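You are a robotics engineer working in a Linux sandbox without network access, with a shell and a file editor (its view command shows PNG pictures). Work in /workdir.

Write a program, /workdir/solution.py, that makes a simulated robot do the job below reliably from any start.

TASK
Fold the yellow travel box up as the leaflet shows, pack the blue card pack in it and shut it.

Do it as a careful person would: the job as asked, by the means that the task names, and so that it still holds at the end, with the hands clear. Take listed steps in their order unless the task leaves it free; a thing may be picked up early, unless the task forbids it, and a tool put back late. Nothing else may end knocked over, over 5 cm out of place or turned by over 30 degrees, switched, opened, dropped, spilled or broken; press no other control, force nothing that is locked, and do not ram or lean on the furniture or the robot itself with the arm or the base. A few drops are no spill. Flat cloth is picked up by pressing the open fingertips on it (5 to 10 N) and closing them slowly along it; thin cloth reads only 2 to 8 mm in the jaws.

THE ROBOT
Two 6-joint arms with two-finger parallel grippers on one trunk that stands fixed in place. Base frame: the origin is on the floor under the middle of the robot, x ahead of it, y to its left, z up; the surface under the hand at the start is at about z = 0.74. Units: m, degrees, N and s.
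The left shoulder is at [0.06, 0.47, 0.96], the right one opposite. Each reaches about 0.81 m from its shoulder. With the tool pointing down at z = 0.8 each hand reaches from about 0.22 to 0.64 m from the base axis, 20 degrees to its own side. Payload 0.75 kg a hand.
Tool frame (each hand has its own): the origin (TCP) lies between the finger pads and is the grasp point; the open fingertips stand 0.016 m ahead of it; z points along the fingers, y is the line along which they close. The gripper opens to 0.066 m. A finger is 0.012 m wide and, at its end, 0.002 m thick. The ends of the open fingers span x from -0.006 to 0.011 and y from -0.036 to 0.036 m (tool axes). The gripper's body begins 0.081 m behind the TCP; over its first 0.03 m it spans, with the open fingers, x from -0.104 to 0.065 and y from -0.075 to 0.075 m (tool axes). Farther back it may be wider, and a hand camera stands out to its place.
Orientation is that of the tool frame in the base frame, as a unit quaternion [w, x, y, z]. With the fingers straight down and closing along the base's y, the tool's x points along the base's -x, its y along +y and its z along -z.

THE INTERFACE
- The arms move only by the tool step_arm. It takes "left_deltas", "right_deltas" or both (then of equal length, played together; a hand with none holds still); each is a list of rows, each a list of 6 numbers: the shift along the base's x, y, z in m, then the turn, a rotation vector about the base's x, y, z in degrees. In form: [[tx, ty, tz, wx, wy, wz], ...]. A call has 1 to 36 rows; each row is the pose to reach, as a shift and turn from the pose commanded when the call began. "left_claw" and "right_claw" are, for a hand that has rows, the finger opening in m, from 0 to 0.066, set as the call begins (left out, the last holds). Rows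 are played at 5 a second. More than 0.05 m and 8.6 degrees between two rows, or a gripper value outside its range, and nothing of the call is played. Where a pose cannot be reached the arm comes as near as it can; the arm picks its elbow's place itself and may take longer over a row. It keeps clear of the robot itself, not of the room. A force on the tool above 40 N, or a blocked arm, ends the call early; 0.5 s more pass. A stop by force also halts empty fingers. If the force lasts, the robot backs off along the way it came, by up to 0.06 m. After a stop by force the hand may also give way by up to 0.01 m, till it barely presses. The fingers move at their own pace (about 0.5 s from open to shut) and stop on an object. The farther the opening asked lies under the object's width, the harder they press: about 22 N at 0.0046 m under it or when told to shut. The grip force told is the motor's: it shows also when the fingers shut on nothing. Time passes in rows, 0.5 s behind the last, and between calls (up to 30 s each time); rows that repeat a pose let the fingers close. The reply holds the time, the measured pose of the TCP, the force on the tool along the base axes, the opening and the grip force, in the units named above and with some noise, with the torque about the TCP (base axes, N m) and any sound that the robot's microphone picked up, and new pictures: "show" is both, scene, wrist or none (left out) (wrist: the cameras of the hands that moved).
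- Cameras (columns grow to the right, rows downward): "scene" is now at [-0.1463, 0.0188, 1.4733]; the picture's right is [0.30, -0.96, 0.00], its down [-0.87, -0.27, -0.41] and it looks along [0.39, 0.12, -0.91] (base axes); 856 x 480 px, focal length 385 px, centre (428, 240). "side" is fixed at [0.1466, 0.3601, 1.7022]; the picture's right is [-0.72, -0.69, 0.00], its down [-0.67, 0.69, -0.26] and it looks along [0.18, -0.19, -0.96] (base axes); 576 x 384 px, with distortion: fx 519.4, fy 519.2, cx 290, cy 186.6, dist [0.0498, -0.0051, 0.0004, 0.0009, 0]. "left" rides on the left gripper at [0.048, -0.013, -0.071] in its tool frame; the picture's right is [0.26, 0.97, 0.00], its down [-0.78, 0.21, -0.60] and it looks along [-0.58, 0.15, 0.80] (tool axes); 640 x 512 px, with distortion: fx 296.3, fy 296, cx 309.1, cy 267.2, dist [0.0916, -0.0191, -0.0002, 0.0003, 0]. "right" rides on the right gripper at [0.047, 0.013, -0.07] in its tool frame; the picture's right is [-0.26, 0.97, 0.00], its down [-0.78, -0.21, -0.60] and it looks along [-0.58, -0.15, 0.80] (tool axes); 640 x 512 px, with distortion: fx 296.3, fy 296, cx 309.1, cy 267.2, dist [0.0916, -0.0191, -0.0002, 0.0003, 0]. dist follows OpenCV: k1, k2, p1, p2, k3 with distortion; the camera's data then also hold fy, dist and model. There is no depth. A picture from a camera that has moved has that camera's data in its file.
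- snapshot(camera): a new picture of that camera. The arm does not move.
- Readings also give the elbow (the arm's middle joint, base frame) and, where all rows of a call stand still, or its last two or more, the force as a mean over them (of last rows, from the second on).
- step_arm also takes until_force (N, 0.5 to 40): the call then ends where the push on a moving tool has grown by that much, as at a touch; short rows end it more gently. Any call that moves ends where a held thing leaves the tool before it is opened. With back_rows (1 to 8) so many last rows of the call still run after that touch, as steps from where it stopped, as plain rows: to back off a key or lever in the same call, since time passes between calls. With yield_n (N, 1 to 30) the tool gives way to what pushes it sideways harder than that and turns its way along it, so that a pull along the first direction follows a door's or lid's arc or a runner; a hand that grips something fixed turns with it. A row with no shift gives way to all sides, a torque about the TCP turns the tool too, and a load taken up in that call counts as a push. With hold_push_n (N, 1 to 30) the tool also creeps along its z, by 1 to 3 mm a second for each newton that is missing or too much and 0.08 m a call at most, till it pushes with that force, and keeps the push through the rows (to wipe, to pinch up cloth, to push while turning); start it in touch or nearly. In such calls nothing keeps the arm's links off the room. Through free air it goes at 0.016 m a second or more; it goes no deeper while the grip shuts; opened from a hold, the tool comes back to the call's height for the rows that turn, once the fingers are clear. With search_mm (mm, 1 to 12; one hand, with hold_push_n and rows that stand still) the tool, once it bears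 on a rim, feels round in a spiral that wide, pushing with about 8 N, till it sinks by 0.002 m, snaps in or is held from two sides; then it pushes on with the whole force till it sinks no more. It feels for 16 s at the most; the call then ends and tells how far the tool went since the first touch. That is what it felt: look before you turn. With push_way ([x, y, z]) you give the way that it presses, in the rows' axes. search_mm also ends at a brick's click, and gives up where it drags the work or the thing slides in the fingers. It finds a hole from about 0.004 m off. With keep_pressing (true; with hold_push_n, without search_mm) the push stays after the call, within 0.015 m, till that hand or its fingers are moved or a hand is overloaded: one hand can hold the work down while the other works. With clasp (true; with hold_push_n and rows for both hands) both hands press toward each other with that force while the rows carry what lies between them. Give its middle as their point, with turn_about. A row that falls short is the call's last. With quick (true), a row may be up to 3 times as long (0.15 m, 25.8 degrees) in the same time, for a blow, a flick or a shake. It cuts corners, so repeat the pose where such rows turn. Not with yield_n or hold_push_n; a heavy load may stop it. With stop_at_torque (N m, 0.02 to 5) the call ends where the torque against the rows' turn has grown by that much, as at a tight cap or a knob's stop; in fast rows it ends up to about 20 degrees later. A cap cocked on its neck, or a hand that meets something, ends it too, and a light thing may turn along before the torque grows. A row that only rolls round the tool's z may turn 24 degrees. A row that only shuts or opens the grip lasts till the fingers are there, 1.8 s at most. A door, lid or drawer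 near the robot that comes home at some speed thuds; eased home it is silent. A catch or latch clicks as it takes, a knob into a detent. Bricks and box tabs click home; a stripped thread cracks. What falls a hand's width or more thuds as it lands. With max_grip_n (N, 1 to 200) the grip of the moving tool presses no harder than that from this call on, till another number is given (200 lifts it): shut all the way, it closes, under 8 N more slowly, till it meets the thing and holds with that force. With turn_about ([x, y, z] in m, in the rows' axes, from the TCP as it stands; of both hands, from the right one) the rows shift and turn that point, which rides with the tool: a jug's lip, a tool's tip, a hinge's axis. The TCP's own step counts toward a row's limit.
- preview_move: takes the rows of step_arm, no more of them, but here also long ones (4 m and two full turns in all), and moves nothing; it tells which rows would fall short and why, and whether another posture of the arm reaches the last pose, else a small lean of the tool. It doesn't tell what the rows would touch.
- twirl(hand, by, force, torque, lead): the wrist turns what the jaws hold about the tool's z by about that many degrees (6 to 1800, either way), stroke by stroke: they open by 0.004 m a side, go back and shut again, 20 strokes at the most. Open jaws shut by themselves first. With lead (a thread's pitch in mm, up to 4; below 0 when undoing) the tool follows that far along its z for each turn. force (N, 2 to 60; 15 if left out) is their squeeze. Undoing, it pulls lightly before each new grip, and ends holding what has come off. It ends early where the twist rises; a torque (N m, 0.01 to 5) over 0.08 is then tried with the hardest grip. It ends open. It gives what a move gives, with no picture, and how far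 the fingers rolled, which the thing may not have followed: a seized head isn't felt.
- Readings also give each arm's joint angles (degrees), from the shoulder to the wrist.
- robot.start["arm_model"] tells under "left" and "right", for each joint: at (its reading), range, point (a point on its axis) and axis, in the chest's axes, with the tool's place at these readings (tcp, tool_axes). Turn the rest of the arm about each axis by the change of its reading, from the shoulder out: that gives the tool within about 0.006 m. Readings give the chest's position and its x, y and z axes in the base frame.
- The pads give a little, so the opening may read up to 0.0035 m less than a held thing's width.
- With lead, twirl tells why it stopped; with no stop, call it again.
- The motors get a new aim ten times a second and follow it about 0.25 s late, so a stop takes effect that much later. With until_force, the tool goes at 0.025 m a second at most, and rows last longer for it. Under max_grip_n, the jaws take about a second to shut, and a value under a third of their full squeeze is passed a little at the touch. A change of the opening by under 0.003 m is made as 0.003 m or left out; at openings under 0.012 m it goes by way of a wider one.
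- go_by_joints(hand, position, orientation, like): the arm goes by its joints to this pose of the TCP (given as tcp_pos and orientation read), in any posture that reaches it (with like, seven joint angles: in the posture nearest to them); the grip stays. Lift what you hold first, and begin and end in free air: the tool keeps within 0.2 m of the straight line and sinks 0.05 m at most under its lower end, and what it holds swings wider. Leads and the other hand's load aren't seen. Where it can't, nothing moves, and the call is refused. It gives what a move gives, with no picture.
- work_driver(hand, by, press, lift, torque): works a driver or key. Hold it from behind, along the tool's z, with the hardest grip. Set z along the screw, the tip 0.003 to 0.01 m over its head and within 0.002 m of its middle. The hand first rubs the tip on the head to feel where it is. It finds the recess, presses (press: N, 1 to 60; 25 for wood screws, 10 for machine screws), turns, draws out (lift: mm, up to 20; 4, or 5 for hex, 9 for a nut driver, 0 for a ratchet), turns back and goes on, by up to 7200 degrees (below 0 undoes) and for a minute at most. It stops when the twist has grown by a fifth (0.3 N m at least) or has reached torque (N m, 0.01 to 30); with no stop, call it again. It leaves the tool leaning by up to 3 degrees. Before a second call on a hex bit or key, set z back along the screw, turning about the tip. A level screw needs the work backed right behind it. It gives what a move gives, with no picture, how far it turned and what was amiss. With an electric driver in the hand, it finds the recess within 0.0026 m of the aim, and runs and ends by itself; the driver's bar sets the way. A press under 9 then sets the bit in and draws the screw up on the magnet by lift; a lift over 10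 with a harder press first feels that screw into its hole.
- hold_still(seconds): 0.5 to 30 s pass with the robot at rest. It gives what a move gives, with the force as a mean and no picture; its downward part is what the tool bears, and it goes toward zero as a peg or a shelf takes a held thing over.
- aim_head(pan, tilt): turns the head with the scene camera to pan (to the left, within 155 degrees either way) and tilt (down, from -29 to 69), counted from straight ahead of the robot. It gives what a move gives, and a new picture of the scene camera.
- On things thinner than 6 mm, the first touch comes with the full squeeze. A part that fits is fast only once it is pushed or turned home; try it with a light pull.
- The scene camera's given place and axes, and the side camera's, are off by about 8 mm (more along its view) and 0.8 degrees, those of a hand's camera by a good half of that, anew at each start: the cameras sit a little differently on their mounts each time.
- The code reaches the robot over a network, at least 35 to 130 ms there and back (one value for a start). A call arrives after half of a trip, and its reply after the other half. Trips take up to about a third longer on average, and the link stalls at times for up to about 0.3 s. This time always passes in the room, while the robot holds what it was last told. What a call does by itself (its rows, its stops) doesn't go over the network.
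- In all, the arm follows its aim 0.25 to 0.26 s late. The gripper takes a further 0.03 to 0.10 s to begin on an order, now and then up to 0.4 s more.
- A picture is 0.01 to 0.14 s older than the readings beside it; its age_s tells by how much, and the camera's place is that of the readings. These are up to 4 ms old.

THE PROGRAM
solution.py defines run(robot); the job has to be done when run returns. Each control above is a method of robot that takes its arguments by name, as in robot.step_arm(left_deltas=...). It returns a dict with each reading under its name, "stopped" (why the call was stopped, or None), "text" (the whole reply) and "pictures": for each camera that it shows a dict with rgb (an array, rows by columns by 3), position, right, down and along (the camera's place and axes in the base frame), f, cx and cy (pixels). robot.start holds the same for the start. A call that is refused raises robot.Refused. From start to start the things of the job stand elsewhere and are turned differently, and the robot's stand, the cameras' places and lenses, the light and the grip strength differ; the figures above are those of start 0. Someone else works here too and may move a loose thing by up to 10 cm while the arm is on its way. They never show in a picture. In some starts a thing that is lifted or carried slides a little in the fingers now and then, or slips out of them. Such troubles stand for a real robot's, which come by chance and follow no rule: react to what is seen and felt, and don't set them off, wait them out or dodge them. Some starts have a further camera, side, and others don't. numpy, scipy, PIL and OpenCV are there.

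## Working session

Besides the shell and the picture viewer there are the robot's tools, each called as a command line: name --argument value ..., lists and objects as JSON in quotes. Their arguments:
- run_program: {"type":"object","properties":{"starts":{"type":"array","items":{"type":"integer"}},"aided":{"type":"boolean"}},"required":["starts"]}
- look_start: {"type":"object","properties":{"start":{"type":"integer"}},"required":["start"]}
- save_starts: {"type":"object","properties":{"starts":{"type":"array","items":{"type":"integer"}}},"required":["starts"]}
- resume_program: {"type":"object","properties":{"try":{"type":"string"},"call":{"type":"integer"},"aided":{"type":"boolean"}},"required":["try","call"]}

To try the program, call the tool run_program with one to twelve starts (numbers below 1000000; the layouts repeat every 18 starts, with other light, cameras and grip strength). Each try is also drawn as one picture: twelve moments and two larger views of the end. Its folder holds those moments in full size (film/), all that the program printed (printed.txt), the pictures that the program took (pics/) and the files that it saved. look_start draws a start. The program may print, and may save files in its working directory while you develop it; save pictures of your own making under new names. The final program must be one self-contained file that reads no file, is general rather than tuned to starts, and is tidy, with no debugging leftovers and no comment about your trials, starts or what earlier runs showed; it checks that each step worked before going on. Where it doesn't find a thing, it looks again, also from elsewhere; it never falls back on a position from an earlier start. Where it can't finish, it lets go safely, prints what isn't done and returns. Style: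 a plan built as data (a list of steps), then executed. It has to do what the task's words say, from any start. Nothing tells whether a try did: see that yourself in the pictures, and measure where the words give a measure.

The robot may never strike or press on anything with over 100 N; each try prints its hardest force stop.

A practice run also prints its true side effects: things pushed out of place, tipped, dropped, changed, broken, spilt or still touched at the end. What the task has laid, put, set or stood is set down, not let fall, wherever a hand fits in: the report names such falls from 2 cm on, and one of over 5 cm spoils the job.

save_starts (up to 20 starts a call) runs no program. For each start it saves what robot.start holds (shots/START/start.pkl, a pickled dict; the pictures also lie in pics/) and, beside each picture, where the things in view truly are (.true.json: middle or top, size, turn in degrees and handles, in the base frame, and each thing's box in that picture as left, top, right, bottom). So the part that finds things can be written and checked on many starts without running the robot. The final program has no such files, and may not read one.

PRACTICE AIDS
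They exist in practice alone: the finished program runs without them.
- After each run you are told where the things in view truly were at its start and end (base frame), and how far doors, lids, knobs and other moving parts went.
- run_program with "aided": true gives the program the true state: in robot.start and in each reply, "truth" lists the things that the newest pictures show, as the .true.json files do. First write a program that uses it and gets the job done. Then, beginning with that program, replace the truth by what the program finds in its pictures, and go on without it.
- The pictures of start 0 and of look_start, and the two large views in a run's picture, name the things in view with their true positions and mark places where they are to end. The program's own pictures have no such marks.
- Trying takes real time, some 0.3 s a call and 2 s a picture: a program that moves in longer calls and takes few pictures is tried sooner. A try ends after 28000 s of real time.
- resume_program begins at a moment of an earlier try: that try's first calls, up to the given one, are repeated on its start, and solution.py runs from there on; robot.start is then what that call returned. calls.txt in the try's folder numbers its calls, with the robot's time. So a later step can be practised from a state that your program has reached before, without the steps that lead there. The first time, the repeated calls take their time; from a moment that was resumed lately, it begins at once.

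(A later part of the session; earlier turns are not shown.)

```bash
cd /workdir && sed -n 1,290p src/50_job.py
```

```text
# ---------------------------------------------------------------- the job

NEAR_SPOT = np.array([0.335, 0.06])
WORK_SPOT = np.array([0.4, 0.03])
PACK_SPOT = np.array([0.36, -0.25])


def grid(us, vs):
    return list(product(us, vs))


@dataclass
class Flap:
    """A flap to be lifted by an edge. The tables go by its crease's angle."""
    crease: str
    edge: tuple
    out: float
    way: float
    slide: float
    torque: float
    lean: dict
    back: dict
    squeeze: dict
    width: float = WIDE_OPEN

    def stop(self, angle, flip, lean=None, shift=(0, 0, 0), back=None):
        """The hand's pose and push with the edge swung up by an angle."""
        def table(values):
            return np.interp(angle, list(values), list(values.values()))

        panel, out = PANELS[self.crease], bearing(self.out)
        swing = about(panel.pivot, panel.axis * angle * DEG)
        edge = np.array([*self.edge, 0]) * MM
        lean = (table(self.lean) if lean is None else lean) * DEG
        along, inside = -np.sin(lean) * out - np.cos(lean) * Z, swing.R @ Z
        outward = unit(np.cross(along, swing.R @ np.cross(Z, out)))
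        face = along - 0.09 * outward
        face = unit(face - max(0, face @ inside) * inside)
        tip = swing(edge + shift) + (table(self.back) if back is None else back) * MM * face
        tip[2] = max(tip[2], -1 * MM)
        lever = np.linalg.norm(np.cross(panel.axis, edge - panel.pivot))
        push = self.torque / lever * min(1, 0.25 + angle / 16) * Z - table(self.squeeze) * out
        return hand_at(tip, pointing(along, flip * outward), flip, self.width), swing.R @ push


@dataclass
class Sweep:
    """A panel to be led round by the closed fingers. Spots (mm) and tilts (heading, lean, toward) go from flat to bent."""
    crease: str
    angle: float
    force: float
    spots: list
    tilts: list
    holds: list
    dwell: float = 15
    rest: float = 0.6

    def between(self, values, degrees):
        return np.array([np.interp(degrees, np.linspace(0, self.angle, len(values)), each) for each in np.transpose(values)])

    def spot(self, degrees):
        return np.array([*self.between(self.spots, degrees), 0]) * MM

    def stop(self, belief, degrees, side, variant, push):
        """The pose in which the fingers just touch the panel at an angle, and their push."""
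        heading, lean, toward = self.between(self.tilts, degrees) + variant
        poses = fold(belief.frame(), belief.angles() | {self.crease: degrees * DEG})
        pose = hand_at(poses[self.crease](self.spot(degrees)), belief.frame().R @ attitude(heading * side, lean, toward * side))
        normal, depth = poses[self.crease].R[:, 2], 0
        for name in (name for name in moved_by(self.crease) if poses[name].R[:, 2] @ normal > 0.7):
            local = (poses[name].inverse() @ pose)(CLOSED_FINGERS)
            depth = local[BLANK.label(local) == NAMES.index(name), 2].max(initial=depth)
        return Pose(pose.p - (depth + CARD / 2) * normal, pose.R), push * normal


@dataclass
class Twist:
    """A panel to be pinched at a spot (mm) and led through some sets of angles, the last of which it is to rest at."""
    panel: str
    spot: tuple
    slants: tuple
    path: list
    push: tuple
    holds: list
    dwell: float = 15

    def stops(self, belief, grip, first, last, push=0):
        """The hand's poses from one set of angles to another."""
        angles = [belief.angles() | {name: angle * DEG for name, angle in each.items()} for each in (first, last)]
        count = 2 + int(max(abs(angles[1][name] - angles[0][name]) for name in CREASES) / (12 * DEG))
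        return [(fold(belief.frame(), {name: np.interp(share, (0, 1), [each[name] for each in angles]) for name in CREASES})[self.panel] @ grip,
                 push * belief.frame().R @ self.push) for share in np.linspace(0, 1, count)]


class Folder(Bench):
    def survey(self):
        for hand in HANDS:
            self.jump(hand, parking(hand))
        self.take(self.robot.aim_head(pan=5, tilt=55))
        view = self.picture("scene")
        score, x, y, yaw = find_blank(self.belief, view)
        self.belief.place(x, y, yaw, 20 * MM, 2 * DEG)
        self.belief.fit(view, self.belief.box_edges)
        self.pack = find_pack(self.belief, view)[1]
        self.leaflet = find_leaflet(self.belief, view)

    def calibrate_roughly(self):
        for hand in HANDS:
            side, frame = SIDE[hand], self.belief.frame()
            spots = [hand_at(frame.p + [0.03, side * away, 0.15], attitude(-20 * side, lean, 100 * side))
                     for away, lean in ((0.05, 10), (0.1, 20), (0.15, 30), (0.2, 35))]
            room = Room(self.surroundings(), self.body(other(hand)))
            self.travel(hand, self.choose(hand, [(k * MM, [spot], spot) for k, spot in enumerate(spots)], WIDE_OPEN, room),
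                        WIDE_OPEN, show="wrist")
            view = self.picture(hand)
            self.belief.fit(view, self.belief.finger_edges)
            self.belief.fit(view, self.belief.box_edges)
            self.park(hand)
        view = self.picture("scene")
        self.pack = find_pack(self.belief, view)[1]
        self.leaflet = find_leaflet(self.belief, view)

    def calibrate(self):
        for hand in HANDS:
            side = SIDE[hand]
            for point, R in (((-10, 130, 70), attitude(-90 * side, 25, 80 * side)), ((40, 120, 60), attitude(0, 35, 80 * side)),
                             ((0, 130, 70), attitude(-170 * side, 10, 90 * side))):
                self.travel(hand, self.belief.frame() @ hand_at(np.array(point) * [1, side, 1] * MM, R), WIDE_OPEN, show="wrist")
                self.look(hand, 0)

    def clear_pack(self):
        hand = "right"
        for _ in range(3):
            if self.pack.p[1] < PACK_SPOT[1] + 0.02:
                return
            R = attitude(30, 10, -90)
            self.travel(hand, hand_at(self.pack.p + 0.09 * Z, R), WIDE_OPEN, show="wrist")
            self.pack = find_pack(self.belief, self.picture(hand))[1]
            start, end = (hand_at([*place[:2], TABLE_Z + 24 * MM], R) for place in (self.pack.p, PACK_SPOT))
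            self.move({hand: [raised(start, 0.03), raised(start, 6 * MM)]}, grip={hand: 0})
            pull = 2 * unit(end.p - start.p) - 6 * Z
            self.move({hand: [(start, -6 * Z), (start, pull), (end, pull), (end, -4 * Z)]}, speed=0.06)
            self.move({hand: [raised(end, 0.01), raised(end, 0.07)]})
            self.move({hand: [raised(end, 0.09)]}, grip={hand: WIDE_OPEN}, pause=2, show="wrist")
            self.pack = find_pack(self.belief, self.picture(hand))[1]

    def drag_box(self, spot):
        def spots(hand):
            if self.belief.angle(hand + " outer")[0] < 5:
                return [(0, 150, 1), (0, 115, 1), (140, 95, 1)][:3 if self.belief.angle("back")[0] < 5 else 2]
            return [(-10, 86.5, 48)] if self.belief.angle(hand + " top")[0] > 80 else [(-20, 55, 1), (0, 55, 1)]

        length = (self.belief.poses()["tuck"]([0.255, 0, 0]) - self.belief.frame().p) @ self.belief.frame().R[:, 0]
        x = min(spot[0], self.leaflet[np.abs(self.leaflet[:, 1] - spot[1]) < 0.12, 0].min(initial=1) - length - 0.02)
        for _ in range(3):
            frame = self.belief.frame()
            goal = Pose([x, spot[1], frame.p[2]])
            shift, turned = frame.gap(goal)
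            if shift < 15 * MM and turned < 5 * DEG:
                return
            self.let_go()
            frames, grips = [frame.toward(goal, share) for share in (0, 0.5, 1)], {}
            clouds = [self.surroundings()] + [box_cloud(each, self.belief.angles()) for each in frames]
            self.park("right")
            for hand in HANDS:
                ways = []
                for (k, (u, v, w)), (cost, R) in product(enumerate(spots(hand)), pressing_attitudes(hand)):
                    grip = hand_at(np.array([u, v * SIDE[hand], w]) * MM, R)
                    ways.append((cost + k * 2 * MM, [each @ grip for each in frames], grip))
                grips[hand] = self.choose(hand, ways, 0, Room(*clouds))
                clouds += self.sweep(hand, [raised(frame @ grips[hand], 0.04)] + [each @ grips[hand] for each in frames], 0)
                self.travel(hand, raised(frame @ grips[hand], 0.04), 0, show="wrist")
                self.look(hand)
            frame = self.belief.frame()
            frames = [frame.toward(goal, share) for share in np.linspace(0, 1, 5)]
            self.move({hand: [raised(frame @ grip, 5 * MM), (frame @ grip, -6 * Z)] for hand, grip in grips.items()}, speed=0.04)
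            paths = {}
            for hand, grip in grips.items():
                pull = 2 * unit((goal @ grip).p - (frame @ grip).p) - 6 * Z
                paths[hand] = [(each @ grip, pull) for each in frames] + [(goal @ grip, -6 * Z)]
            self.move(paths, speed=0.05, spin=15)
            self.move({hand: [raised(self.aim(hand), 4 * MM), raised(self.aim(hand), 0.07)] for hand in HANDS}, show="wrist")
            self.belief.place(*goal.p[:2], 0, 10 * MM, 4 * DEG)
            for hand in HANDS:
                self.look(hand, 0)

    def plan_lift(self, hand, flap, angles, holds, leans=()):
        """Picks the way round for the hand, and has the other hand hold the box clear of its path."""
        frame, ways = self.belief.frame(), []
        for flip in (1, -1):
            stops = [flap.stop(0, flip, lean) for lean in leans] + [flap.stop(angle, flip) for angle in angles]
            poses = [frame @ pose for pose, _ in stops]
            ways.append((0.2 * (poses[0].R[:, 0] @ (frame(np.mean(holds, 0) @ [X, Y] * MM) - poses[0].p) < 0) * 0.02, poses, (flip, poses)))
        flip, poses = self.choose(hand, ways, flap.width, Room(self.surroundings(), self.box(but=moved_by(flap.crease))))
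        self.hold(other(hand), holds, (flap.edge, flap.out) if leans else None, self.sweep(hand, poses, flap.width),
                  *[self.box({flap.crease: angle}) for angle in angles])
        return flip

    def swing_up(self, hand, flap, flip, first, last, dwell):
        """Swings a flap up from one angle to another, holds it there a while and lets it spring back."""
        for a, b in zip((first, 30, 90), (30, 90, last)):
            if a < min(b, last):
                self.move({hand: [self.on_box(*flap.stop(each, flip)) for each in np.linspace(max(a, first), min(b, last), 7)]}, speed=0.03, spin=20)
        self.take(self.robot.hold_still(seconds=dwell))
        self.note(flap.crease)
        self.belief.expect(flap.crease, 0.5 * last, 4 + 0.05 * last)
        self.move({hand: [self.on_box(flap.stop(each, flip)[0]) for each in np.linspace(last, max(5, 0.5 * last - 12), 6)]}, speed=0.06)
        self.move({hand: [drawn_back(self.aim(hand), 0.04)]}, show="wrist")
        self.look(hand)
        self.note("rest %.0f" % self.belief.angle(flap.crease)[0])

    def raise_flap(self, hand, flap, angle, holds, dwell):
        """Reaches under a flap that already stands off the table, and swings it up."""
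        first = max(4, self.belief.angle(flap.crease)[0] - 10)
        flip = self.plan_lift(hand, flap, np.linspace(first, angle, 6), holds)
        outside = flap.stop(first, flip, shift=16 * MM * bearing(flap.out))[0]
        self.travel(hand, self.belief.frame() @ raised(outside, 20 * MM), flap.width, show="wrist")
        self.look(hand)
        self.move({hand: [self.on_box(outside), self.on_box(flap.stop(first, flip)[0])]}, speed=0.04)
        self.swing_up(hand, flap, flip, first, angle, dwell)

    def scoop(self, hand, flap, angle, holds):
        """Works a fingertip under the edge of a flat flap and bends it up a little."""
        flip = self.plan_lift(hand, flap, np.linspace(0, angle, 4), holds, leans=[5])
        out = bearing(flap.out)
        along = np.cross(Z, out) * np.sign(flap.slide)
        start = -abs(flap.slide)

        def stop(lean, way, away, height, push=0, down=0, drag=0):
            pose = flap.stop(0, flip, lean, (way * along + away * out + (height - 1) * Z) * MM, 0)[0]
            return self.on_box(pose, drag * along - push * out - down * Z)

        def felt(lean):
            tip = [TIP_X, flip * flap.width / 2, TIP_Z]
            miss = self.belief.frame().R.T @ (self.tool(hand)(tip) - stop(lean, 0, 0, 0)[0](tip)) / MM
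            return miss @ along, miss @ out, miss[2]

        self.travel(hand, stop(5, start, 10, 25)[0], flap.width, show="wrist")
        self.look(hand)
        self.move({hand: [stop(5, start, 6, 8)]})
        self.move({hand: [stop(5, start, 5, 0, 0, 4), stop(5, start, 0, 0, 6.5, 4)]}, speed=0.02)
        way, away, table = felt(5)
        self.move({hand: [stop(5, way, away, table, 4, 1), stop(5, way, away, table + 4, 4, -0.5)]}, speed=0.008)
        self.move({hand: [stop(5, way, away + 1, table + 3), stop(5, way, away + 7, table + 4)]}, speed=0.012)
        self.move({hand: [stop(10, start, away + 5, table, 0, 4), stop(10, start, away, table, 6, 4)]}, speed=0.02)
        lean = flap.lean[0]
        self.move({hand: [stop(12, start * 0.8, away, table, 5, 3, 4), stop(lean, 0, away - 4, table, 5, 2, 4)]},
                  speed=0.015, spin=15, show="wrist")
        self.belief.expect(flap.crease, 4, 4)
        self.look(hand)
        self.note("wedged %.1f %.1f %.1f" % felt(lean))
        self.swing_up(hand, flap, flip, 8, angle, 2)

    def sweep_round(self, hand, sweep, extra=0):
        """Leads a panel round its crease with the closed fingers on its outer face, holds it there and lets it go."""
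        name, angle, now = sweep.crease, sweep.angle + extra, self.belief.angle(sweep.crease)[0]
        margin = 10 * MM / np.linalg.norm(np.cross(PANELS[name].axis, sweep.spot(0) - PANELS[name].pivot)) / DEG

        def stops(a, b, variant, push=0):
            angles = np.linspace(a, b, 2 + int(abs(b - a) / 10))
            return [sweep.stop(self.belief, each, SIDE[hand], variant, push) for each in angles]

        ways = []
        for variant in product((0, -20, 20), (0, -6, 6), (0, -12, 12)):
            poses = [pose for pose, _ in stops(now - margin, angle, variant)][::-2][::-1]
            ways.append((np.abs(variant) @ [0.1, 0.3, 0.2] * MM, poses, (variant, poses)))
        variant, poses = self.choose(hand, ways, 0, Room(self.surroundings(), self.box(but=moved_by(name))), 3 * MM, True)
        self.hold(other(hand), sweep.holds, None, self.sweep(hand, poses, 0),
                  *[self.box({name: each}) for each in np.linspace(now, angle, 6)])
        self.travel(hand, drawn_back(stops(now - margin, now, variant)[0][0], 0.06), 0, show="wrist")
        self.look(hand)
        self.move({hand: stops(now - margin, now, variant)[:1]})
        self.move({hand: stops(now, angle, variant, sweep.force)}, speed=0.05)
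        self.take(self.robot.hold_still(seconds=sweep.dwell))
        self.note(name)
        self.belief.expect(name, sweep.rest * angle, 6)
        self.move({hand: stops(angle, (sweep.rest - 0.05) * angle - margin, variant)}, speed=0.06)
        self.move({hand: [drawn_back(self.aim(hand), 0.06)]}, show="wrist")
        self.look(hand)
        self.note(name + " %.0f±%.0f" % self.belief.angle(name))

    def twist(self, hand, twist):
        """Pinches a panel from its side, bends it by the wrist, holds it there and lets it go."""
        side, ways = SIDE[hand], []
        self.active = hand
        bent, rest = twist.path[-2:]
        for (k, slant), flip in product(enumerate(twist.slants), (1, -1)):
            grip = hand_at(np.array([twist.spot[0], twist.spot[1] * side, 0]) * MM, pointing(bearing(-side * (90 + slant)), flip * Z))
```

```bash
cd /workdir && sed -n 290,540p src/50_job.py
```

```text
            grip = hand_at(np.array([twist.spot[0], twist.spot[1] * side, 0]) * MM, pointing(bearing(-side * (90 + slant)), flip * Z))
            poses = [pose for a, b in zip([{}] + twist.path, twist.path[:-1]) for pose, _ in twist.stops(self.belief, grip, a, b)]
            ways.append((k * MM, [drawn_back(poses[0], 0.07)] + poses, (grip, poses)))
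        grip, poses = self.choose(hand, ways, 0.04, Room(self.surroundings(), self.box(but=moved_by("lid"))))
        if twist.holds:
            self.hold(other(hand), twist.holds, None, self.sweep(hand, poses, 0.04), *[self.box(each) for each in twist.path])
        else:
            self.let_go()
            self.park(other(hand))
        self.travel(hand, drawn_back(poses[0], 0.075), 0.05, show="wrist")
        self.look(hand)
        self.move({hand: twist.stops(self.belief, grip, {}, {})[:1]}, speed=0.06)
        self.move({hand: [self.aim(hand)]}, grip={hand: 0}, pause=4)
        self.note("pinched")
        self.move({hand: [stop for a, b in zip([{}] + twist.path, twist.path[:-1]) for stop in twist.stops(self.belief, grip, a, b, 1)]}, speed=0.05)
        self.take(self.robot.hold_still(seconds=twist.dwell))
        self.note("bent")
        self.move({hand: twist.stops(self.belief, grip, bent, rest, 0.5)}, speed=0.05)
        self.note("back")
        self.move({hand: [self.aim(hand)]}, grip={hand: 0.04}, pause=3)
        for name, angle in rest.items():
            self.belief.expect(name, angle, 6)
        self.move({hand: [drawn_back(self.aim(hand), 0.075)]}, show="wrist")
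        self.look(hand)
        self.note("rest")

    def roll_wall(self, hand, holds):
        """Rolls a side wall's inner panel over the ears with one finger, and squeezes it home against the other."""
        side = SIDE[hand]
        self.active = hand

        def stop(v, w, lean, width, *push):
            R = turn(-12 * DEG * Y) @ attitude(0, lean, 90 * side)
            return self.on_box(hand_at(np.array([-32, v * side, w]) * MM, R, -side, width * MM), (0, push[0] * side, push[1]))

        def rising():
            first = np.clip(self.belief.angle(hand + " outer")[0] - 6, 16, 65)
            rows = [(90.6 + 97.4 * np.cos(a), 97.4 * np.sin(a) - 17, 30, 50, -1.2 * np.sin(a), 1.2 * np.cos(a))
                    for a in np.linspace(first, 80, 6) * DEG]
            return [(rows[0][0] + 14, *rows[0][1:4], 0, 0)] + rows + ROLL_OVER

        poses = [stop(*row)[0] for row in rising() + FOLD_DOWN]
        self.hold(other(hand), holds, ((-32, 90 * side), 90), self.sweep(hand, poses, 0.05))
        self.travel(hand, drawn_back(poses[0], 0.06), 0.05, show="wrist")
        self.look(hand)
        self.move({hand: [stop(*rising()[0])]})
        self.move({hand: [stop(*row) for row in rising()]}, speed=0.04)
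        self.note("level")
        self.ck("level")
        for before, row in zip(ROLL_OVER[-1:] + FOLD_DOWN, FOLD_DOWN):
            self.move({hand: [stop(*row)]}, speed=0.03, spin=15, grip={hand: before[3] * MM}, pause=1)
        self.move({hand: [self.aim(hand)]}, grip={hand: 0}, pause=7, max_grip_n=8)
        self.note("shut")
        self.let_go()
        self.clicks = 0
        for grip, push in ((8, 10), (200, 15), (200, 22), (200, 28), (200, 32)):
            self.move({hand: [self.aim(hand)]}, grip={hand: 0}, pause=6, max_grip_n=grip)
            self.note("grip %d" % grip)
            if self.clicks >= 2:
                break
            self.move({hand: [stop(*FOLD_DOWN[-1][:4], 0, -push)]}, speed=0.02, pause=2)
            self.note("push %d" % push)
            if self.clicks >= 2:
                break
        self.move({hand: [stop(*FOLD_DOWN[-1][:4], 0, -3)]}, speed=0.02)
        self.move({hand: [self.aim(hand)]}, grip={hand: 0.03}, pause=3, max_grip_n=200)
        self.note("opened")
        self.move({hand: [drawn_back(self.aim(hand), 0.075)]}, show="wrist")
        for name in ("outer", "top", "inner", "front ear", "back ear"):
            self.belief.expect(f"{hand} {name}", 90, 2)
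        self.look(hand)
        self.note("done")

    def seat_wall(self, hand):
        """Presses a rolled wall's top down."""
        spot = np.array([-5, 86.5 * SIDE[hand], 48]) * MM
        ways = [(cost, [self.belief.frame() @ hand_at(spot, R)], hand_at(spot, R)) for cost, R in pressing_attitudes(hand)
                if abs(R[0, 1]) > 0.9 and abs(R[1, 2]) < 0.1]
        pose = self.choose(hand, ways, 0, Room(self.surroundings(), self.box(), arm=[self.body(other(hand))]))
        self.travel(hand, self.belief.frame() @ raised(pose, 0.04), 0, show="wrist")
        self.look(hand)
        self.move({hand: [self.on_box(raised(pose, 6 * MM))]})
        self.move({hand: [self.on_box(pose, -9 * Z)]}, speed=0.02, pause=2)
        self.move({hand: [self.on_box(raised(pose, 2 * MM)), self.on_box(raised(pose, 0.04))]}, show="wrist")
        self.look(hand)

    def load_pack(self):
        hand = self.active = "right"
        self.let_go()
        self.park(other(hand))
        self.travel(hand, hand_at(self.pack.p + 0.1 * Z, attitude(0, 8, 180)), WIDE_OPEN, show="wrist")
        self.pack = find_pack(self.belief, self.picture(hand))[1]
        goal, ways = Pose([-4 * MM, 0, CARD / 2]), []
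        for heading, lean in product((0, 180), (8, 13, 18, 21)):
            grip = hand_at(np.array([-12, 0, 6]) * MM, attitude(heading, lean, 180))
            ways.append((lean * 0.2 * MM, [self.pack @ grip, self.belief.frame() @ goal @ grip], grip))
        grip = self.choose(hand, ways, WIDE_OPEN, Room(self.box(), self.leaflet, ROBOT_PLATE), 3 * MM)
        self.travel(hand, raised(self.pack @ grip, 0.05), WIDE_OPEN, show="wrist")
        self.pack = find_pack(self.belief, self.picture(hand))[1]
        self.move({hand: [self.pack @ grip]}, speed=0.06)
        self.move({hand: [self.aim(hand)]}, grip={hand: 0}, pause=5)
        self.note("gripped")
        self.pack, self.carrying = None, True
        self.move({hand: [raised(self.aim(hand), 0.015)]}, speed=0.05)
        self.note("lifted")
        beside = Pose([0, -0.15, 0])
        self.move({hand: [self.on_box(raised(beside @ grip, 0.015)), self.on_box(raised(beside @ grip, 0.062)),
                          self.on_box(raised(goal @ grip, 0.062)), self.on_box(raised(goal @ grip, 0.012))]}, show="wrist")
        self.look(hand)
        self.note("over")
        self.carrying = False
        self.move({hand: [self.on_box(goal @ grip, -3 * Z)]}, speed=0.03)
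        self.move({hand: [self.aim(hand)]}, grip={hand: WIDE_OPEN}, pause=3)
        self.note("set")
        self.move({hand: [drawn_back(self.aim(hand), 0.08)]}, show="wrist")
        self.look(hand)

    def squeeze_wing(self, hand, holds, gap=21):
        """Slides the open fingers over the lid's edge, so that one tips the wing in, and squeezes the wing toward the lid."""
        side, ways = SIDE[hand], []
        self.active = hand

        def stop(way, v, ahead, push=0):
            slant, flip = way
            lid = self.belief.poses()["lid"]
            grip = hand_at(np.array([175, v * side, ahead]) * MM, pointing(bearing(-side * (90 + slant)), flip * Z))
            return lid @ grip, lid.R @ (-side * push * Y)

        path = [(118, 4), (100, 5, 0.5), (90, 11, 2), (80, 13, 3.5), (62, 13, 3), (46, 13, 1)]
        for way in product((15, 5, 25), (1, -1)):
            poses = [stop(way, *row)[0] for row in [(170, 4)] + path]
            ways.append((abs(way[0] - 15) * 0.1 * MM, poses, (way, poses)))
        way, poses = self.choose(hand, ways, 0.05, Room(self.surroundings(), self.box(but=moved_by("lid"))))
        self.hold(other(hand), holds, None, self.sweep(hand, poses, 0.05), self.box({hand + " wing": 150}))
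        self.travel(hand, poses[0], 0.032, show="wrist")
        self.look(hand)
        self.move({hand: [stop(way, *path[0])]})
        for part in (path[:3], path[3:5], path[5:]):
            self.move({hand: [stop(way, *row) for row in part]}, speed=0.03)
            self.note("in %d" % part[-1][0])
        self.move({hand: [stop(way, 46, gap / 2)]}, grip={hand: gap * MM}, pause=3)
        self.take(self.robot.hold_still(seconds=15))
        self.note("squeezed")
        self.move({hand: [stop(way, 46, 20)]}, grip={hand: 0.056}, speed=0.03, pause=1)
        self.belief.expect(hand + " wing", 86, 6)
        self.move({hand: [stop(way, 150, 20)]}, show="wrist")
        self.look(hand)
        self.note("wing %.0f" % self.belief.angle(hand + " wing")[0])

    def tuck_in(self, hand):
        """With the other hand behind the box, two fingers astride the lid's front edge lead the tuck flap in and press the lid shut."""
        back, side, width, reach = other(hand), SIDE[hand], 42 * MM, 31 * MM
        self.active = hand
        self.let_go()

        def stop(way, lid, tuck, force=0, opening=width, shift=(0, 0, 0)):
            flip, aside = way
            poses = fold(Pose(), {"back": 90 * DEG, "lid": lid * DEG, "tuck": tuck * DEG})
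            behind = np.sqrt(width ** 2 - (reach * np.sin(tuck * DEG)) ** 2) - reach * np.cos(tuck * DEG)
            front = poses["tuck"]([0.2127 + reach, -10 * MM * side, -CARD / 2])
            rear = poses["lid"]([0.2127 - behind, -10 * MM * side, -CARD / 2 - 1 * MM])
            lean = max(0, np.arcsin(unit(rear - front)[2]) / DEG)
            pose = hand_at(front + np.array(shift) * MM, turn(-side * aside * DEG * X) @ attitude(flip * 90, lean, 180), flip, width)
            pose = pose @ Pose([0, flip * (opening - width) / 2, 0])
            return self.on_box(pose, force * poses["tuck"].R[:, 2] + 1.5 * poses["lid"].R[:, 2] * (force > 0))

        lid, tuck = self.belief.angle("lid")[0], self.belief.angle("tuck")[0]
        path = [(lid, tuck, 0, width, (-3, 0, 14)), (lid, tuck, 0), (lid + 5, tuck + 15, 1), (50, 82, 3), (57, 96, 4), (61, 105, 4), (64, 108, 4), (71, 106, 4)]
        ways = []
        for way in product((1, -1), (10, 20, 0)):
            poses = [stop(way, *row)[0] for row in path]
            ways.append((abs(way[1] - 10) * 0.1 * MM, poses, (way, poses)))
        way, poses = self.choose(hand, ways, WIDE_OPEN, Room(self.surroundings(), self.box(but=moved_by("lid"))))
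        ways = []
        for heading, lean, toward in product((-40, -20, 60, -120), (35, 45), (50, 65)):
            pose = hand_at(np.array([60.5, -10 * side, 36]) * MM, attitude(-heading * side, lean, -toward * side))
            ways.append((0, [self.belief.frame() @ pose], pose))
        brace = self.choose(back, ways, 0, Room(self.surroundings(), self.box(), arm=self.sweep(hand, poses, width)))
        self.park(hand)
        self.travel(back, self.belief.frame() @ Pose(brace.p + [0.015, 0, 0.015], brace.R), 0, show="wrist")
        self.look(back)
        self.move({back: [self.on_box(brace)]}, speed=0.04)
        self.travel(hand, raised(poses[0], 0.03), width, show="wrist")
        self.look(hand)
        self.move({hand: [stop(way, *row) for row in path[:2]]}, speed=0.04)
        more = {each: np.zeros(3) for each in HANDS}
        for part in (path[2:4], path[4:5], path[5:6], path[6:7], path[6:7], path[7:]):
            stops = [stop(way, *row) for row in part]
            self.move({hand: [(pose, push + more[hand]) for pose, push in stops],
                       back: [(self.on_box(brace)[0], more[back] - 0.7 * push * [1, 1, 0]) for _, push in stops]}, speed=0.03)
            for each in HANDS:
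                more[each] = more[each] + 0.7 * self.arms[each].lacking()
            self.note("at %s more %s %s" % (part[-1][:2], more[hand].round(1), more[back].round(1)))
        self.move({hand: [(stop(way, 71, 106, 0, WIDE_OPEN)[0], -2 * Z)], back: [self.on_box(brace)]}, grip={hand: WIDE_OPEN}, pause=1)
        self.note("off")
        self.move({hand: [(stop(way, 71, 106, 0, WIDE_OPEN, (-3, 0, -24))[0], -6 * Z)]}, speed=0.02, pause=3)
        self.note("down")
        self.take(self.robot.hold_still(seconds=15))
        self.move({hand: [raised(self.aim(hand), 0.004), raised(self.aim(hand), 0.07)]}, show="wrist")
        self.belief.expect("lid", 88, 4)
        self.belief.expect("tuck", 92, 4)
        self.look(hand)
        self.note("up")

    def note(self, tag):
        pass


WING = Flap("left wing", (165, 120.5), 90, 90, 22, 0.08, lean={0: 35}, back={0: 5, 15: 8}, squeeze={10: 3, 30: 1.5})
BACK = Flap("back", (165, 120.5), 90, 0, 22, 0.19, lean={0: 40, 15: 45}, back={0: 12, 30: 15, 70: 18}, squeeze={15: 1.5, 60: 0})
FRONT = Flap("front", (-102, 40), 180, 180, 22, 0.19, lean={0: 28, 40: 25}, back={0: 5, 15: 7, 80: 11},
             squeeze={5: 3, 25: 1.5, 50: 0})


BACK_OVER = Sweep("back", 158, 2, [(180, 70), (180, 70), (130, 68)], [(160, 58, 105), (160, 55, 72), (168, 50, 66)],
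                  grid((-30, 0), (-115, -130, -160)), rest=0.57)


def lid_back(angle):
    return Twist("lid", (122, 64), (35, 25, 45), [{"back": 92, "lid": 0}, {"back": 92, "lid": -angle}, {"back": 91, "lid": -0.55 * angle}],
                 (-4, 0, 0), grid((-35, -20, -5), (45, 25, 0, -25, -45)), 5)


FLOOR_FRONT = grid((-35, -20), (60, 45, -45, -60))
TUCK = Twist("tuck", (236, 60), (28, 22), [{"tuck": 92}, {"tuck": 48}], (0, 0, 0), FLOOR_FRONT, 1)


LID_DOWN = Twist("tuck", (236, 60), (18, 12, 25), [{"lid": 52}, {"lid": 28}], (0, 0, -4), [], 10)


def wing(hand):
    return Twist(hand + " wing", (175, 103), (42, 45, 38), [{hand + " wing": 85}, {hand + " wing": 45}], (0, 0, 0), FLOOR_FRONT, 5)


def ear(hand, wall):
    side, way = SIDE[hand], {"front": -1, "back": 1}[wall]
    tilts = {"front": [(-25, 46, 104), (0, 48, 108), (20, 45, 85)], "back": [(-50, 45, 78), (-40, 45, 90), (5, 47, 110)]}[wall]
    return Sweep(f"{hand} {wall} ear", 148, 1.2, [(way * u, side * v) for u, v in ((64, 130), (74, 129), (68, 129))], tilts,
                 grid((-30, -15, 0, 15), -side * np.array([-20, 0, 25, 45, 65])))


def side_flap(hand):
    side = SIDE[hand]
    return Flap(hand + " outer", (-8, 187.5 * side), 90 * side, 90, -16 * side, 0.13, lean={0: 30, 75: 30, 115: 45},
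                back={0: 6, 35: 9, 80: 14, 115: 20}, squeeze={10: 3, 30: 2, 60: 0}, width=0.056)


# The inner fingertip's way in rolling a side wall over: v, w (mm), lean, opening (mm), push along v and w (N).
ROLL_OVER = [(92, 82, 30, 50, -2.5, 0), (73, 79, 30, 50, -2.5, -1.5), (61, 68, 30, 50, -1.5, -2.5), (57, 59, 30, 50, 0, -3)]
FOLD_DOWN = [(54, 49, 22, 42, 0, -3), (55, 39, 13, 38, 0, -3), (60, 29, 9, 32, 0, -2.5), (67, 22, 6, 25, 0, -2), (76, 18, 3, 16, 0, -1), (85, 17, 0, 6, 0, 0)]
```

```bash
cd /workdir && cat dev/harness.py dev/dry.py dev/build.py dev/scan.py dev/scan2.py dev/sub.py dev/p.sh
```

```text
# ---- development harness
import pickle,os,time,glob
np.set_printoptions(precision=2,suppress=True,linewidth=170)
def overlay(belief,view,gamma=.75):
    im=(255*(view.rgb/255.)**gamma).astype(np.uint8).copy();cam=belief.camera(view)[0];poses=belief.poses()
    P=np.array([poses[NAMES[k]](p) for k,p in zip(BLANK.panel,BLANK.point)]);px=view.project(cam,P)
    ok=view.inside(px)&(cam.inverse()(P)[:,2]>.02);lab,reach=BLANK.cast(poses,cam.p,unit(P-cam.p));ok&=reach>np.linalg.norm(P-cam.p,axis=1)-.004
    for q in px[ok]: im[int(q[1]+.5),int(q[0]+.5)]=(255,0,0)
    for q in getattr(view,'matched',[]):
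        if view.inside(q): im[int(q[1]+.5),int(q[0]+.5)]=(0,0,255)
    return im
def sheet(ims,fn,cols=3):
    h=max(i.shape[0] for i in ims);w=max(i.shape[1] for i in ims);W=np.zeros((h*((len(ims)+cols-1)//cols),w*cols,3),np.uint8)
    for k,i in enumerate(ims): W[k//cols*h:k//cols*h+i.shape[0],k%cols*w:k%cols*w+i.shape[1]]=i
    cv2.imwrite(fn,W[...,::-1])
LOG=[]
class Count:
    """counts calls like calls.txt does"""
    def __init__(s,robot,n=0): s._r=robot;s.n=n;s.start=robot.start;s.truth={}
    def __getattr__(s,k):
        if k in('dry','g'): return None
        f=getattr(s._r,k)
        def call(**kw):
            s.n+=1;r=f(**kw)
            if 'left_tcp_pos' in r and getattr(s,'g',None):
                [a.read(r) for a in s.g.arms.values()];LOG.append((s.n,k,{h:(a.kinematics.solve(a.command,a.joints)[0],a.joints,a.force,np.array(r[h+'_moment']),a.aim) for h,a in s.g.arms.items()}));pickle.dump(LOG,open('log.pkl','wb'))
            for key,val in r.items():
                if key not in s.start and key not in('pictures','truth','stopped','text','taken') and 'mean' not in key and 'allow' not in key and 'heard' not in key: print('  KEY',s.n,key,val)
            if r.get('pictures'): s.truth={t['name'].replace('yellow travel box ','').replace(' wall','').replace(' lid',''):t for t in r.get('truth',[])}
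            for line in r.get('text','').splitlines():
                if re.search('sound|hear|click|thud|micro|crack',line): print('  SOUND',s.n,line[:150])
            return r
        return call
def ang(g,names=None):
    T=g.robot.truth;b=T.get('yellow travel box')
    short=lambda n:''.join(w[0] for w in n.split()) if ' ' in n else n
    return (f"box {b['centre']} {b['yaw']+90:.0f} t{b['tilt']} " if b else '')+' '.join(f"{short(n)}={t['now']:.0f}" for n,t in sorted(T.items()) if 'now' in t and (abs(t['now'])>=.5 if names is None else n in names))
def checkpoint(g,name,extra=None):
    r=g.robot;g.robot=None;rep=g.reply;g.reply=None
    pickle.dump((r.n,{h:{k:(v if not isinstance(v,Pose) else (v.p,v.R)) for k,v in a.__dict__.items() if k!='kinematics'} for h,a in g.arms.items()},g.belief.x,g.belief.P,getattr(g,'start0',None) or {k:v for k,v in r.start.items() if k!='pictures'},extra),open(f'ck_{name}.pkl','wb'));g.robot=r;g.reply=rep
    print('CHECKPOINT',name,'call',r.n)
def restore(robot,path):
    n,arms,x,P,st,extra=pickle.load(open(path,'rb'))
    c=Count(robot,n);c.start=st;g=Rig(c);c.g=g;g.start0=st;g.belief.x,g.belief.P=x,P
    for h,d in arms.items():
        for k,v in d.items(): setattr(g.arms[h],k,Pose(*v) if isinstance(v,tuple) else v)
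    g.reply=robot.start;g.extra=extra
    return g
SHOTS=[]
def shot(g,cam,tag='',crop=True):
    v=g.view(cam);im=(255*(v.rgb/255.)**.75).astype(np.uint8)
    if cam=='scene':
        c=v.project(v.stated,g.belief.frame()([0.03,0,.04])).astype(int);x0=np.clip(c[0]-100,0,im.shape[1]-200);y0=np.clip(c[1]-80,0,im.shape[0]-160)
        im=cv2.resize(im[y0:y0+160,x0:x0+200],(480,384),interpolation=cv2.INTER_CUBIC)
    else: im=cv2.resize(im[::-1,::-1],(480,384),interpolation=cv2.INTER_AREA)
    im=im.copy();cv2.putText(im,f'{len(SHOTS)} {cam} {tag}',(5,16),0,.55,(255,255,255),1);SHOTS.append(im);sheet(SHOTS,'sheet.png',4)
    print(f'[{len(SHOTS)-1}] {tag}:',ang(g));return v
def tip(g,h,finger=0):
    return (g.belief.frame().inverse()@g.tool(h))([TIP_X,finger*g.arms[h].width/2,TIP_Z])*1e3
def B(g,p,R,finger=0,width=0): return g.belief.frame()@hand_at(np.array(p)*MM,R,finger,width)
def calib(robot):
    g=Rig(Count(robot));g.robot.g=g;b=g.belief
    for h in HANDS: g.jump(h,Pose([.33,.3*SIDE[h],1.0],attitude(-30*SIDE[h])))
    g.take(g.robot.aim_head(pan=5,tilt=55));v=g.view('scene',g.reply)
    sc,x,y,yaw=find_blank(b,v);b.place(x,y,yaw,20*MM,2*DEG);b.fit(v,b.box_edges)
    for h in HANDS:
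        s=SIDE[h]
        for k,(p,R) in enumerate([((0,60*s,130),attitude(-20*s,10,120*s)),((-20,110*s,70),attitude(-90*s,30,100*s)),((30,120*s,60),attitude(0,35,90*s))]):
            g.move({h:[B(g,p,R)]},speed=.2,spin=40,show='wrist');v=g.view(h,g.reply)
            if k==0: b.fit(v,b.finger_edges)
            n=b.fit(v,b.box_edges)
        g.move({h:[B(g,(0,220*s,120),attitude(-40*s,30,90*s))]},speed=.2,spin=40)
    return g
def F(g,f): return g.belief.frame().R@np.array(f,float)
def low(g,p,R,width=0,fingers=(1,-1)):
    "pose with the lowest tip corner at box point p (mm)"
    c=np.array([finger_corner(0,s,0,f,width) for s in(-1,1) for f in fingers])@R.T;k=c[c[:,2]<c[:,2].min()+1e-4].mean(0)
    return g.belief.frame()@Pose(np.array(p)*MM-k,R)
def lowtip(g,h):
    T=g.belief.frame().inverse()@g.tool(h);c=T(np.array([finger_corner(0,s,0,f,g.arms[h].width) for s in(-1,1) for f in (1,-1)]));return c[c[:,2]<c[:,2].min()+1e-3].mean(0)*1e3
def look(g,h,tag=''):
    b=g.belief;b.doubt(2*MM,1*DEG);v=shot(g,h,tag);n=b.fit(v,b.box_edges);return n
def zoom(g,h,finger,tag=''):
    v=g.view(h,g.reply if g.reply.get('pictures',{}).get(h) else None);b=g.belief
    c=v.project(b.camera(v)[0],g.tool(h)([TIP_X,finger*g.arms[h].width/2,TIP_Z])).astype(int);a=(255*(v.rgb/255.)**.6).astype(np.uint8)
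    im=cv2.resize(cv2.getRectSubPix(a,(125,100),(float(c[0]),float(c[1])))[::-1,::-1],(300,240),interpolation=cv2.INTER_CUBIC).copy()
    cv2.putText(im,tag,(5,16),0,.55,(255,255,255),1);SHOTS.append(im);sheet(SHOTS,'sheet.png',5)
# ---- job harness
VIEWS=[]
def pack_state(g):
    enc=lambda v:('POSE',v.p,v.R) if isinstance(v,Pose) else v
    return dict(n=g.robot.n,arms={h:{k:enc(v) for k,v in a.__dict__.items() if k!='kinematics'} for h,a in g.arms.items()},x=g.belief.x.copy(),P=g.belief.P.copy(),
      own={k:enc(v) for k,v in g.__dict__.items() if k not in('robot','arms','belief','reply')},start={k:v for k,v in g.robot.start.items() if k not in('pictures','truth')})
def unpack_state(g,d):
    dec=lambda v:Pose(*v[1:]) if isinstance(v,tuple) and len(v)==3 and isinstance(v[0],str) and v[0]=='POSE' else v
    g.belief.x,g.belief.P=d['x'].copy(),d['P'].copy()
    for h,a in d['arms'].items():
        g.arms[h].adrift=False
        for k,v in a.items(): setattr(g.arms[h],k,dec(v))
    for k,v in d['own'].items(): setattr(g,k,dec(v))
class Dev(Folder):
    verbose=True;active='left'
    def view(s,camera,reply=None):
        reply=reply or s.robot.snapshot(camera=camera);v=super().view(camera,reply)
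        if getattr(s.robot,'dry',0)!=1:
            os.makedirs('views',exist_ok=True);pickle.dump(dict(camera=camera,picture=reply['pictures'][camera],state=pack_state(s),truth=s.robot.truth),open(f'views/{s.robot.n:03d}_{camera}.pkl','wb'))
        return v
    def ck(s,name):
        if getattr(s.robot,'dry',0)==1: return
        pickle.dump(pack_state(s),open(f'ck_{name}.pkl','wb'));print('CK',name,'call',s.robot.n)
    def choose(s,hand,*a,**k):
        r=super().choose(hand,*a,**k)
        if s.verbose:
            t=''
            if isinstance(r,Pose):
                z=-r.R[:,2];t='tip %s lean %.0f to %.0f cube %.0f'%((r([TIP_X,0,TIP_Z])*1e3).round(),np.arccos(min(1,z[2]))/DEG,np.arctan2(z[1],z[0])/DEG,np.arctan2(r.R[1,0],r.R[0,0])/DEG)
            if isinstance(r,tuple) and isinstance(r[0],np.ndarray):
                z=-r[0][:,2];t='lean %.0f to %.0f cube %.0f %s'%(np.arccos(min(1,z[2]))/DEG,np.arctan2(z[1],z[0])/DEG,np.arctan2(r[0][1,0],r[0][0,0])/DEG,r[1])
            elif isinstance(r,tuple) and isinstance(r[0],Pose) and isinstance(r[1],list): t='along %s x %s'%(r[0].R[:,2],r[0].R[:,0])
            elif isinstance(r,tuple) and isinstance(r[0],Pose):
                r0=r[0];z=-r0.R[:,2];t='tip %s lean %.0f to %.0f cube %.0f %s'%((r0([TIP_X,0,TIP_Z])*1e3).round(),np.arccos(min(1,z[2]))/DEG,np.arctan2(z[1],z[0])/DEG,np.arctan2(r0.R[1,0],r0.R[0,0])/DEG,'stays'*r[1])
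            elif isinstance(r,tuple) and isinstance(r[0],tuple): t=r[0]
            elif isinstance(r,tuple): t=[x for x in r if isinstance(x,(int,float))]
            print('  chose',hand,'clear %.0f cost %.1f ease %.0f'%(s.chosen[0]*1e3,s.chosen[1]*1e3,s.chosen[2]),t)
        return r
    def truths(s):
        "true angles into the belief"
        for n in CREASES:
            t=s.robot.truth.get(TRUE.get(n,n))
            if t: s.belief.expect(n,t['now'],1.5)
    def note(s,tag,cam=None):
        if getattr(s.robot,'dry',0)==1: return
        h=other(s.holder) if s.holder else s.active;v=s.view(cam or h);a=s.arms[h];f=s.belief.frame().R.T@a.force
        print(f'[{len(SHOTS)}] {tag}: tip',lowtip(s,h).round(1),'f',f.round(),'w %.0f'%(a.width*1e3),ang(s),'| bel %.0f %.0f %.0f seen %d %.2f'%(*s.belief.frame().p[:2]*1e3,s.belief.x[35]/DEG,*getattr(s,'seen',(0,0))))
        im=(255*(v.rgb/255.)**.7).astype(np.uint8)
        if v.camera=='scene':
            c=v.project(v.stated,s.belief.frame()([0.02,0,.06])).astype(int);x0=np.clip(c[0]-100,0,im.shape[1]-200);y0=np.clip(c[1]-80,0,im.shape[0]-160);im=cv2.resize(im[y0:y0+160,x0:x0+200],(400,320),interpolation=cv2.INTER_CUBIC)
        else: im=cv2.resize(im[::-1,::-1],(400,320),interpolation=cv2.INTER_AREA)
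        im=im.copy();cv2.putText(im,f'{len(SHOTS)} {tag}',(5,16),0,.55,(255,255,255),1);SHOTS.append(im);sheet(SHOTS,'sheet.png',4)
TRUE={'tuck':'tuck flap'}
def begin(robot,path=None):
    if getattr(robot,'dry',0)==1:
        if path and os.environ.get('CK'): unpack_state(robot.rig,load_state(path))
        return robot.rig
    if path is None:
        g=Dev(Count(robot));g.robot.g=g;g.reply=robot.start;return g
    d=load_state(path);c=Count(robot,d['n']);c.start=d['start'];g=Dev(c);c.g=g;unpack_state(g,d);g.reply={};return g
def load_view(fn):
    d=pickle.load(open(fn,'rb'))
    class R: start=d['state']['start'];n=0;truth=d['truth'];dry=1
    g=Dev(R);unpack_state(g,d['state']);return g,g.view(d['camera'],{'pictures':{d['camera']:d['picture']}})
def tipzoom(fn,finger=1,half=30,scale=6):
    g,v=load_view(fn);h=v.camera;b=g.belief;cam=b.camera(v)[0];T=g.tool(h);w=g.arms[h].width
    c=v.project(cam,T([TIP_X,finger*w/2,TIP_Z]));a=(255*(v.rgb/255.)**.55).astype(np.uint8)
    im=cv2.resize(cv2.getRectSubPix(a,(2*half,2*half),(float(c[0]),float(c[1])))[::-1,::-1],None,fx=scale,fy=scale,interpolation=cv2.INTER_CUBIC).copy()
    cv2.putText(im,os.path.basename(fn)[:3],(5,16),0,.55,(255,255,255),1);return im


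def true_angle(g,n):
    if getattr(g.robot,'dry',0)==1: return g.belief.angle(n)[0]
    t=g.robot.truth.get(TRUE.get(n,n));return t['now'] if t else g.belief.angle(n)[0]
def until(g,n,least,f,tries=4):
    for k in range(tries):
        f()
        a=true_angle(g,n)
        if a>=least: return
        if getattr(g.robot,'dry',0)!=1: g.truths()
    raise Failed(n+' not up')
def sync(g):
    if getattr(g.robot,'dry',0)==1: return
    g.robot.snapshot(camera='scene');g.truths();print('   truth:',ang(g))
def load_state(path):
    d=pickle.load(open('/workdir/runs/'+path,'rb'));return d.get('state',d)
"""dry run: python3 dev/dry.py devfile layouts..."""
import sys,json;sys.path.insert(0,'/workdir/dev')
from core import *
import core
class DryRobot:
    dry=1;n=0;truth={};rows=0
    def hold_still(s,seconds): s.rows+=5*seconds;return {}
class Dry(Dev):
    def follow(s,rows,grip=None,pause=0,**o):
        for h,w in (grip or {}).items(): s.arms[h].width=w
        n=len(next(iter(rows.values())));s.robot.rows+=n+pause+3;s.robot.n+=1;worst=1
        for k in range(n):
            for h,p in rows.items():
                a=s.arms[h];old=a.kinematics.pose(a.aim);a.aim=a.joints=p[k][0]-s.belief.x[Belief.OFFSETS[h]];a.push=p[k][1];g=old.gap(a.kinematics.pose(a.aim))
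                if g[0]>.046 or g[1]>10*DEG: print('   BIG ROW',g)
                if a.aim[4]<8*DEG: s.warn(f'{h} wrist straight')
            if k%2==0 or k==n-1:
                for h in rows:
                    b=s.body(h);c=cKDTree(s.body(other(h))).query(b,distance_upper_bound=.03)[0].min()
                    if c<.012: s.warn(f'hands {c*1e3:.0f}')
                    c=cKDTree(ROBOT_PLATE).query(b,distance_upper_bound=.03)[0].min()
                    if c<.012: s.warn(f'plate {h} {c*1e3:.0f}')
        s.reply={}
    warned=None
    def warn(s,t):
        k=(s.robot.n,t.split()[0])
        if k!=s.warned: print('   WARN call',s.robot.n,t)
        s.warned=k
    def jump(s,h,pose,**k): a=s.arms[h];a.joints=a.kinematics.posture(pose)[0];a.rest();a.adrift=False
    def take(s,r): pass
    def picture(s,c): return None
    def look(s,*a,**k): pass
    def truths(s): pass
    def survey(s):
        for h in HANDS: s.jump(h,parking(h))
    def calibrate_roughly(s):
        f=s.belief.fit;s.belief.fit=lambda *a:None;L=s.leaflet;core.find_leaflet=lambda *a:L;super().calibrate_roughly()
def make(n):
    st=pickle.load(open(f'/workdir/shots/{n}/start.pkl','rb'));r=DryRobot();r.start=st;g=r.rig=Dry(r);b=g.belief
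    d=json.load(open(f'/workdir/shots/{n}/pics/000_scene.true.json'));d=d if isinstance(d,list) else d['things'];T={t['name']:t for t in d}
    t=T['yellow travel box'];b.place(*t['centre'][:2],(t['yaw']+90)*DEG,.001,.01);t=T['blue card pack'];g.pack=Pose([*t['centre'][:2],TABLE_Z],turn((t['yaw']+90)*DEG*Z))
    g.leaflet=FL(b,Rig.view(g,'scene',st));g.reply={}
    def fp(*a):
        p=g.aim('right').p
        return 1,(Pose([*PACK_SPOT,TABLE_Z],g.pack.R) if np.linalg.norm(p[:2]-PACK_SPOT)<.02 else g.pack)
    core.find_pack=fp
    return r
FL=find_leaflet
if __name__=='__main__':
    ns=dict(core.__dict__);exec(open(sys.argv[1]).read(),ns)
    for n in sys.argv[2:]:
        r=make(int(n));t=time.time();print('== layout',n)
        if len(sys.argv)>4: r.rig.verbose=False
        try: ns['run'](r)
        except Failed as e:
            import traceback;print('   FAILED',e,[f.name for f in traceback.extract_tb(e.__traceback__)][1:])
        print('   calls',r.n,'robot time %.0f cpu %.0f'%(r.rows/5,time.time()-t))
import sys,glob
s=''.join(open(f).read() for f in sorted(glob.glob('/workdir/src/*.py')))
open('/workdir/dev/core.py','w').write(s+'\n'+open('/workdir/dev/harness.py').read())
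if len(sys.argv)>1: s+='\n'+open('/workdir/dev/harness.py').read()+'\n'+open(sys.argv[1]).read()
open('/workdir/solution.py','w').write(s)
compile(s,'solution.py','exec')
import sys;sys.path.insert(0,'/workdir/dev')
from core import *
def truth_angles(g):
    return {n:g.robot.truth[TRUE.get(n,n)]['now'] for n in CREASES if TRUE.get(n,n) in g.robot.truth}
def prep(fn):
    g,v=load_view(fn);T=truth_angles(g)
    for n,a in T.items(): g.belief.expect(n,a,2)
    g.picture=lambda c:v;sh=g.look(v.camera);return g,v,T,sh
def scan(g,v,n,A):
    ang=g.belief.angles();return np.array([g.belief.support(v,ang|{n:a*DEG},moved_by(n)) for a in A])
if __name__=='__main__':
    for fn in sys.argv[2:]:
        t=time.time();g,v,T,sh=prep(fn);t1=time.time();out=''
        for n in sys.argv[1].split(','):
            if n not in T: continue
            A=np.arange(-45 if n=='lid' else -2,160,2.);s=scan(g,v,n,A);k=s.argmax();far=np.abs(A-A[k])>10
            out+=f' {n}: T{T[n]:.0f} ekf{g.belief.angle(n)[0]:.0f} scan{A[k]:.0f} s{s[k]:.0f}/{s[far].max():.0f}'
        print(fn[-24:],'sh %.2f n%d'%(sh,g.seen[0]),out,'t %.1f %.1f'%(t1-t,time.time()-t1))
import sys;sys.path.insert(0,'/workdir/dev')
from scan import *
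import random
def terms(g,v,n,A):
    b=g.belief;cam=b.camera(v)[0];panels=moved_by(n);ang=b.angles();poses=b.poses()
    dist=np.linalg.norm(poses[n](PANELS[n].pivot)-cam.p);step=max(1.5,3.5*MM*v.focal[0]/dist)
    px=np.mgrid[0:v.rgb.shape[1]:step,0:v.rgb.shape[0]:step].reshape(2,-1).T
    rays=v.rays(cam,px);c=poses[n](PANELS[n].pivot)-cam.p
    keep=np.linalg.norm(np.cross(rays,c),axis=1)<.24;px,rays=px[keep],rays[keep]
    yel,br=sample(v.yellow,px),sample(v.bright,px)
    ev=np.clip((yel-.33)/.08,-1,1)*np.clip((br-20)/25,0,1)*b.in_sight(v,px)
    static=BLANK.cast(poses,cam.p,rays,[p for p in NAMES if p not in panels])[0]>=0
    ev[static]=0;k=np.abs(ev)>.05;ev,rays=ev[k],rays[k]
    out=[]
    for a in A:
        P=fold(b.frame(),ang|{n:a*DEG})
        sil=ev[BLANK.cast(P,cam.p,rays,panels)[0]>=0].sum()
        own,pts,pix,nor,pull,bare=b.rims(v,cam,P,panels)
        line=lines_across(pix,nor,np.full(len(pix),2.));yl,li=sample(v.yellow,line),sample(v.light,line)
        if len(pix):
            fy=(yl[:,:-6]-yl[:,6:]);fl=np.abs(li[:,:-6]-li[:,6:])*(yl[:,:-6]>.3)*(yl[:,6:]>.3);off=(np.arange(fy.shape[1])-(fy.shape[1]-1)/2)/2;w=np.exp(-off**2/8)
            ey=np.clip(fy/.2,0,1)*(yl[:,:-6]>.3);el=np.clip(fl/.15,0,1)
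            out.append((sil,(ey*w).max(1)[bare].sum(),bare.sum(),(el*w).max(1)[~bare].sum(),(~bare).sum()))
        else: out.append((sil,0,0,0,0))
    return np.array(out)
if __name__=='__main__':
    part=int(sys.argv[1]);files=sorted(glob.glob('/workdir/runs/0*/views/*.pkl'));random.seed(1);random.shuffle(files);res=[]
    for fn in files[part:360:2]:
        try: g,v,T,sh=prep(fn)
        except Exception as e: print(fn,e);continue
        if sh<.65 or len(T)<9: continue
        names=[n for n in T if n.split()[-1] not in('top','inner') and abs(T[n])>3 and not ('outer' not in n and 'ear' in n and T.get(n.split()[0]+' outer',0)>60) and not(n in('front','back') and T.get('right top',0)>60) and not('outer' in n and T.get(n.split()[0]+' top',0)>60)]
        random.shuffle(names)
        for n in names[:3]:
            A=np.arange(-46 if n=='lid' else -2,100 if n=='lid' else 160,2.);res.append((fn,v.camera,n,T[n],A,terms(g,v,n,A)))
    pickle.dump(res,open(f'/tmp/scan{part}.pkl','wb'));print(len(res))
def sub(fn,a,b,n=1):
    fn='/workdir/'+fn;s=open(fn).read();assert a in s,(fn,a);open(fn,'w').write(s.replace(a,b,n))
def between(fn,a,b,new):
    fn='/workdir/'+fn;s=open(fn).read();i=s.index(a);j=s.index(b,i+1) if b else len(s);open(fn,'w').write(s[:i]+new+s[j:])
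#!/bin/bash
# compact print of a run: p.sh NNN [head lines]
cat /workdir/runs/$1_*/printed.txt | sed -E 's/box \[([^,]*), ([^,]*), [^]]*\]/box \1 \2/; s/; the commanded.*//' | cut -c1-${3:-190} | head -${2:-1000}
```

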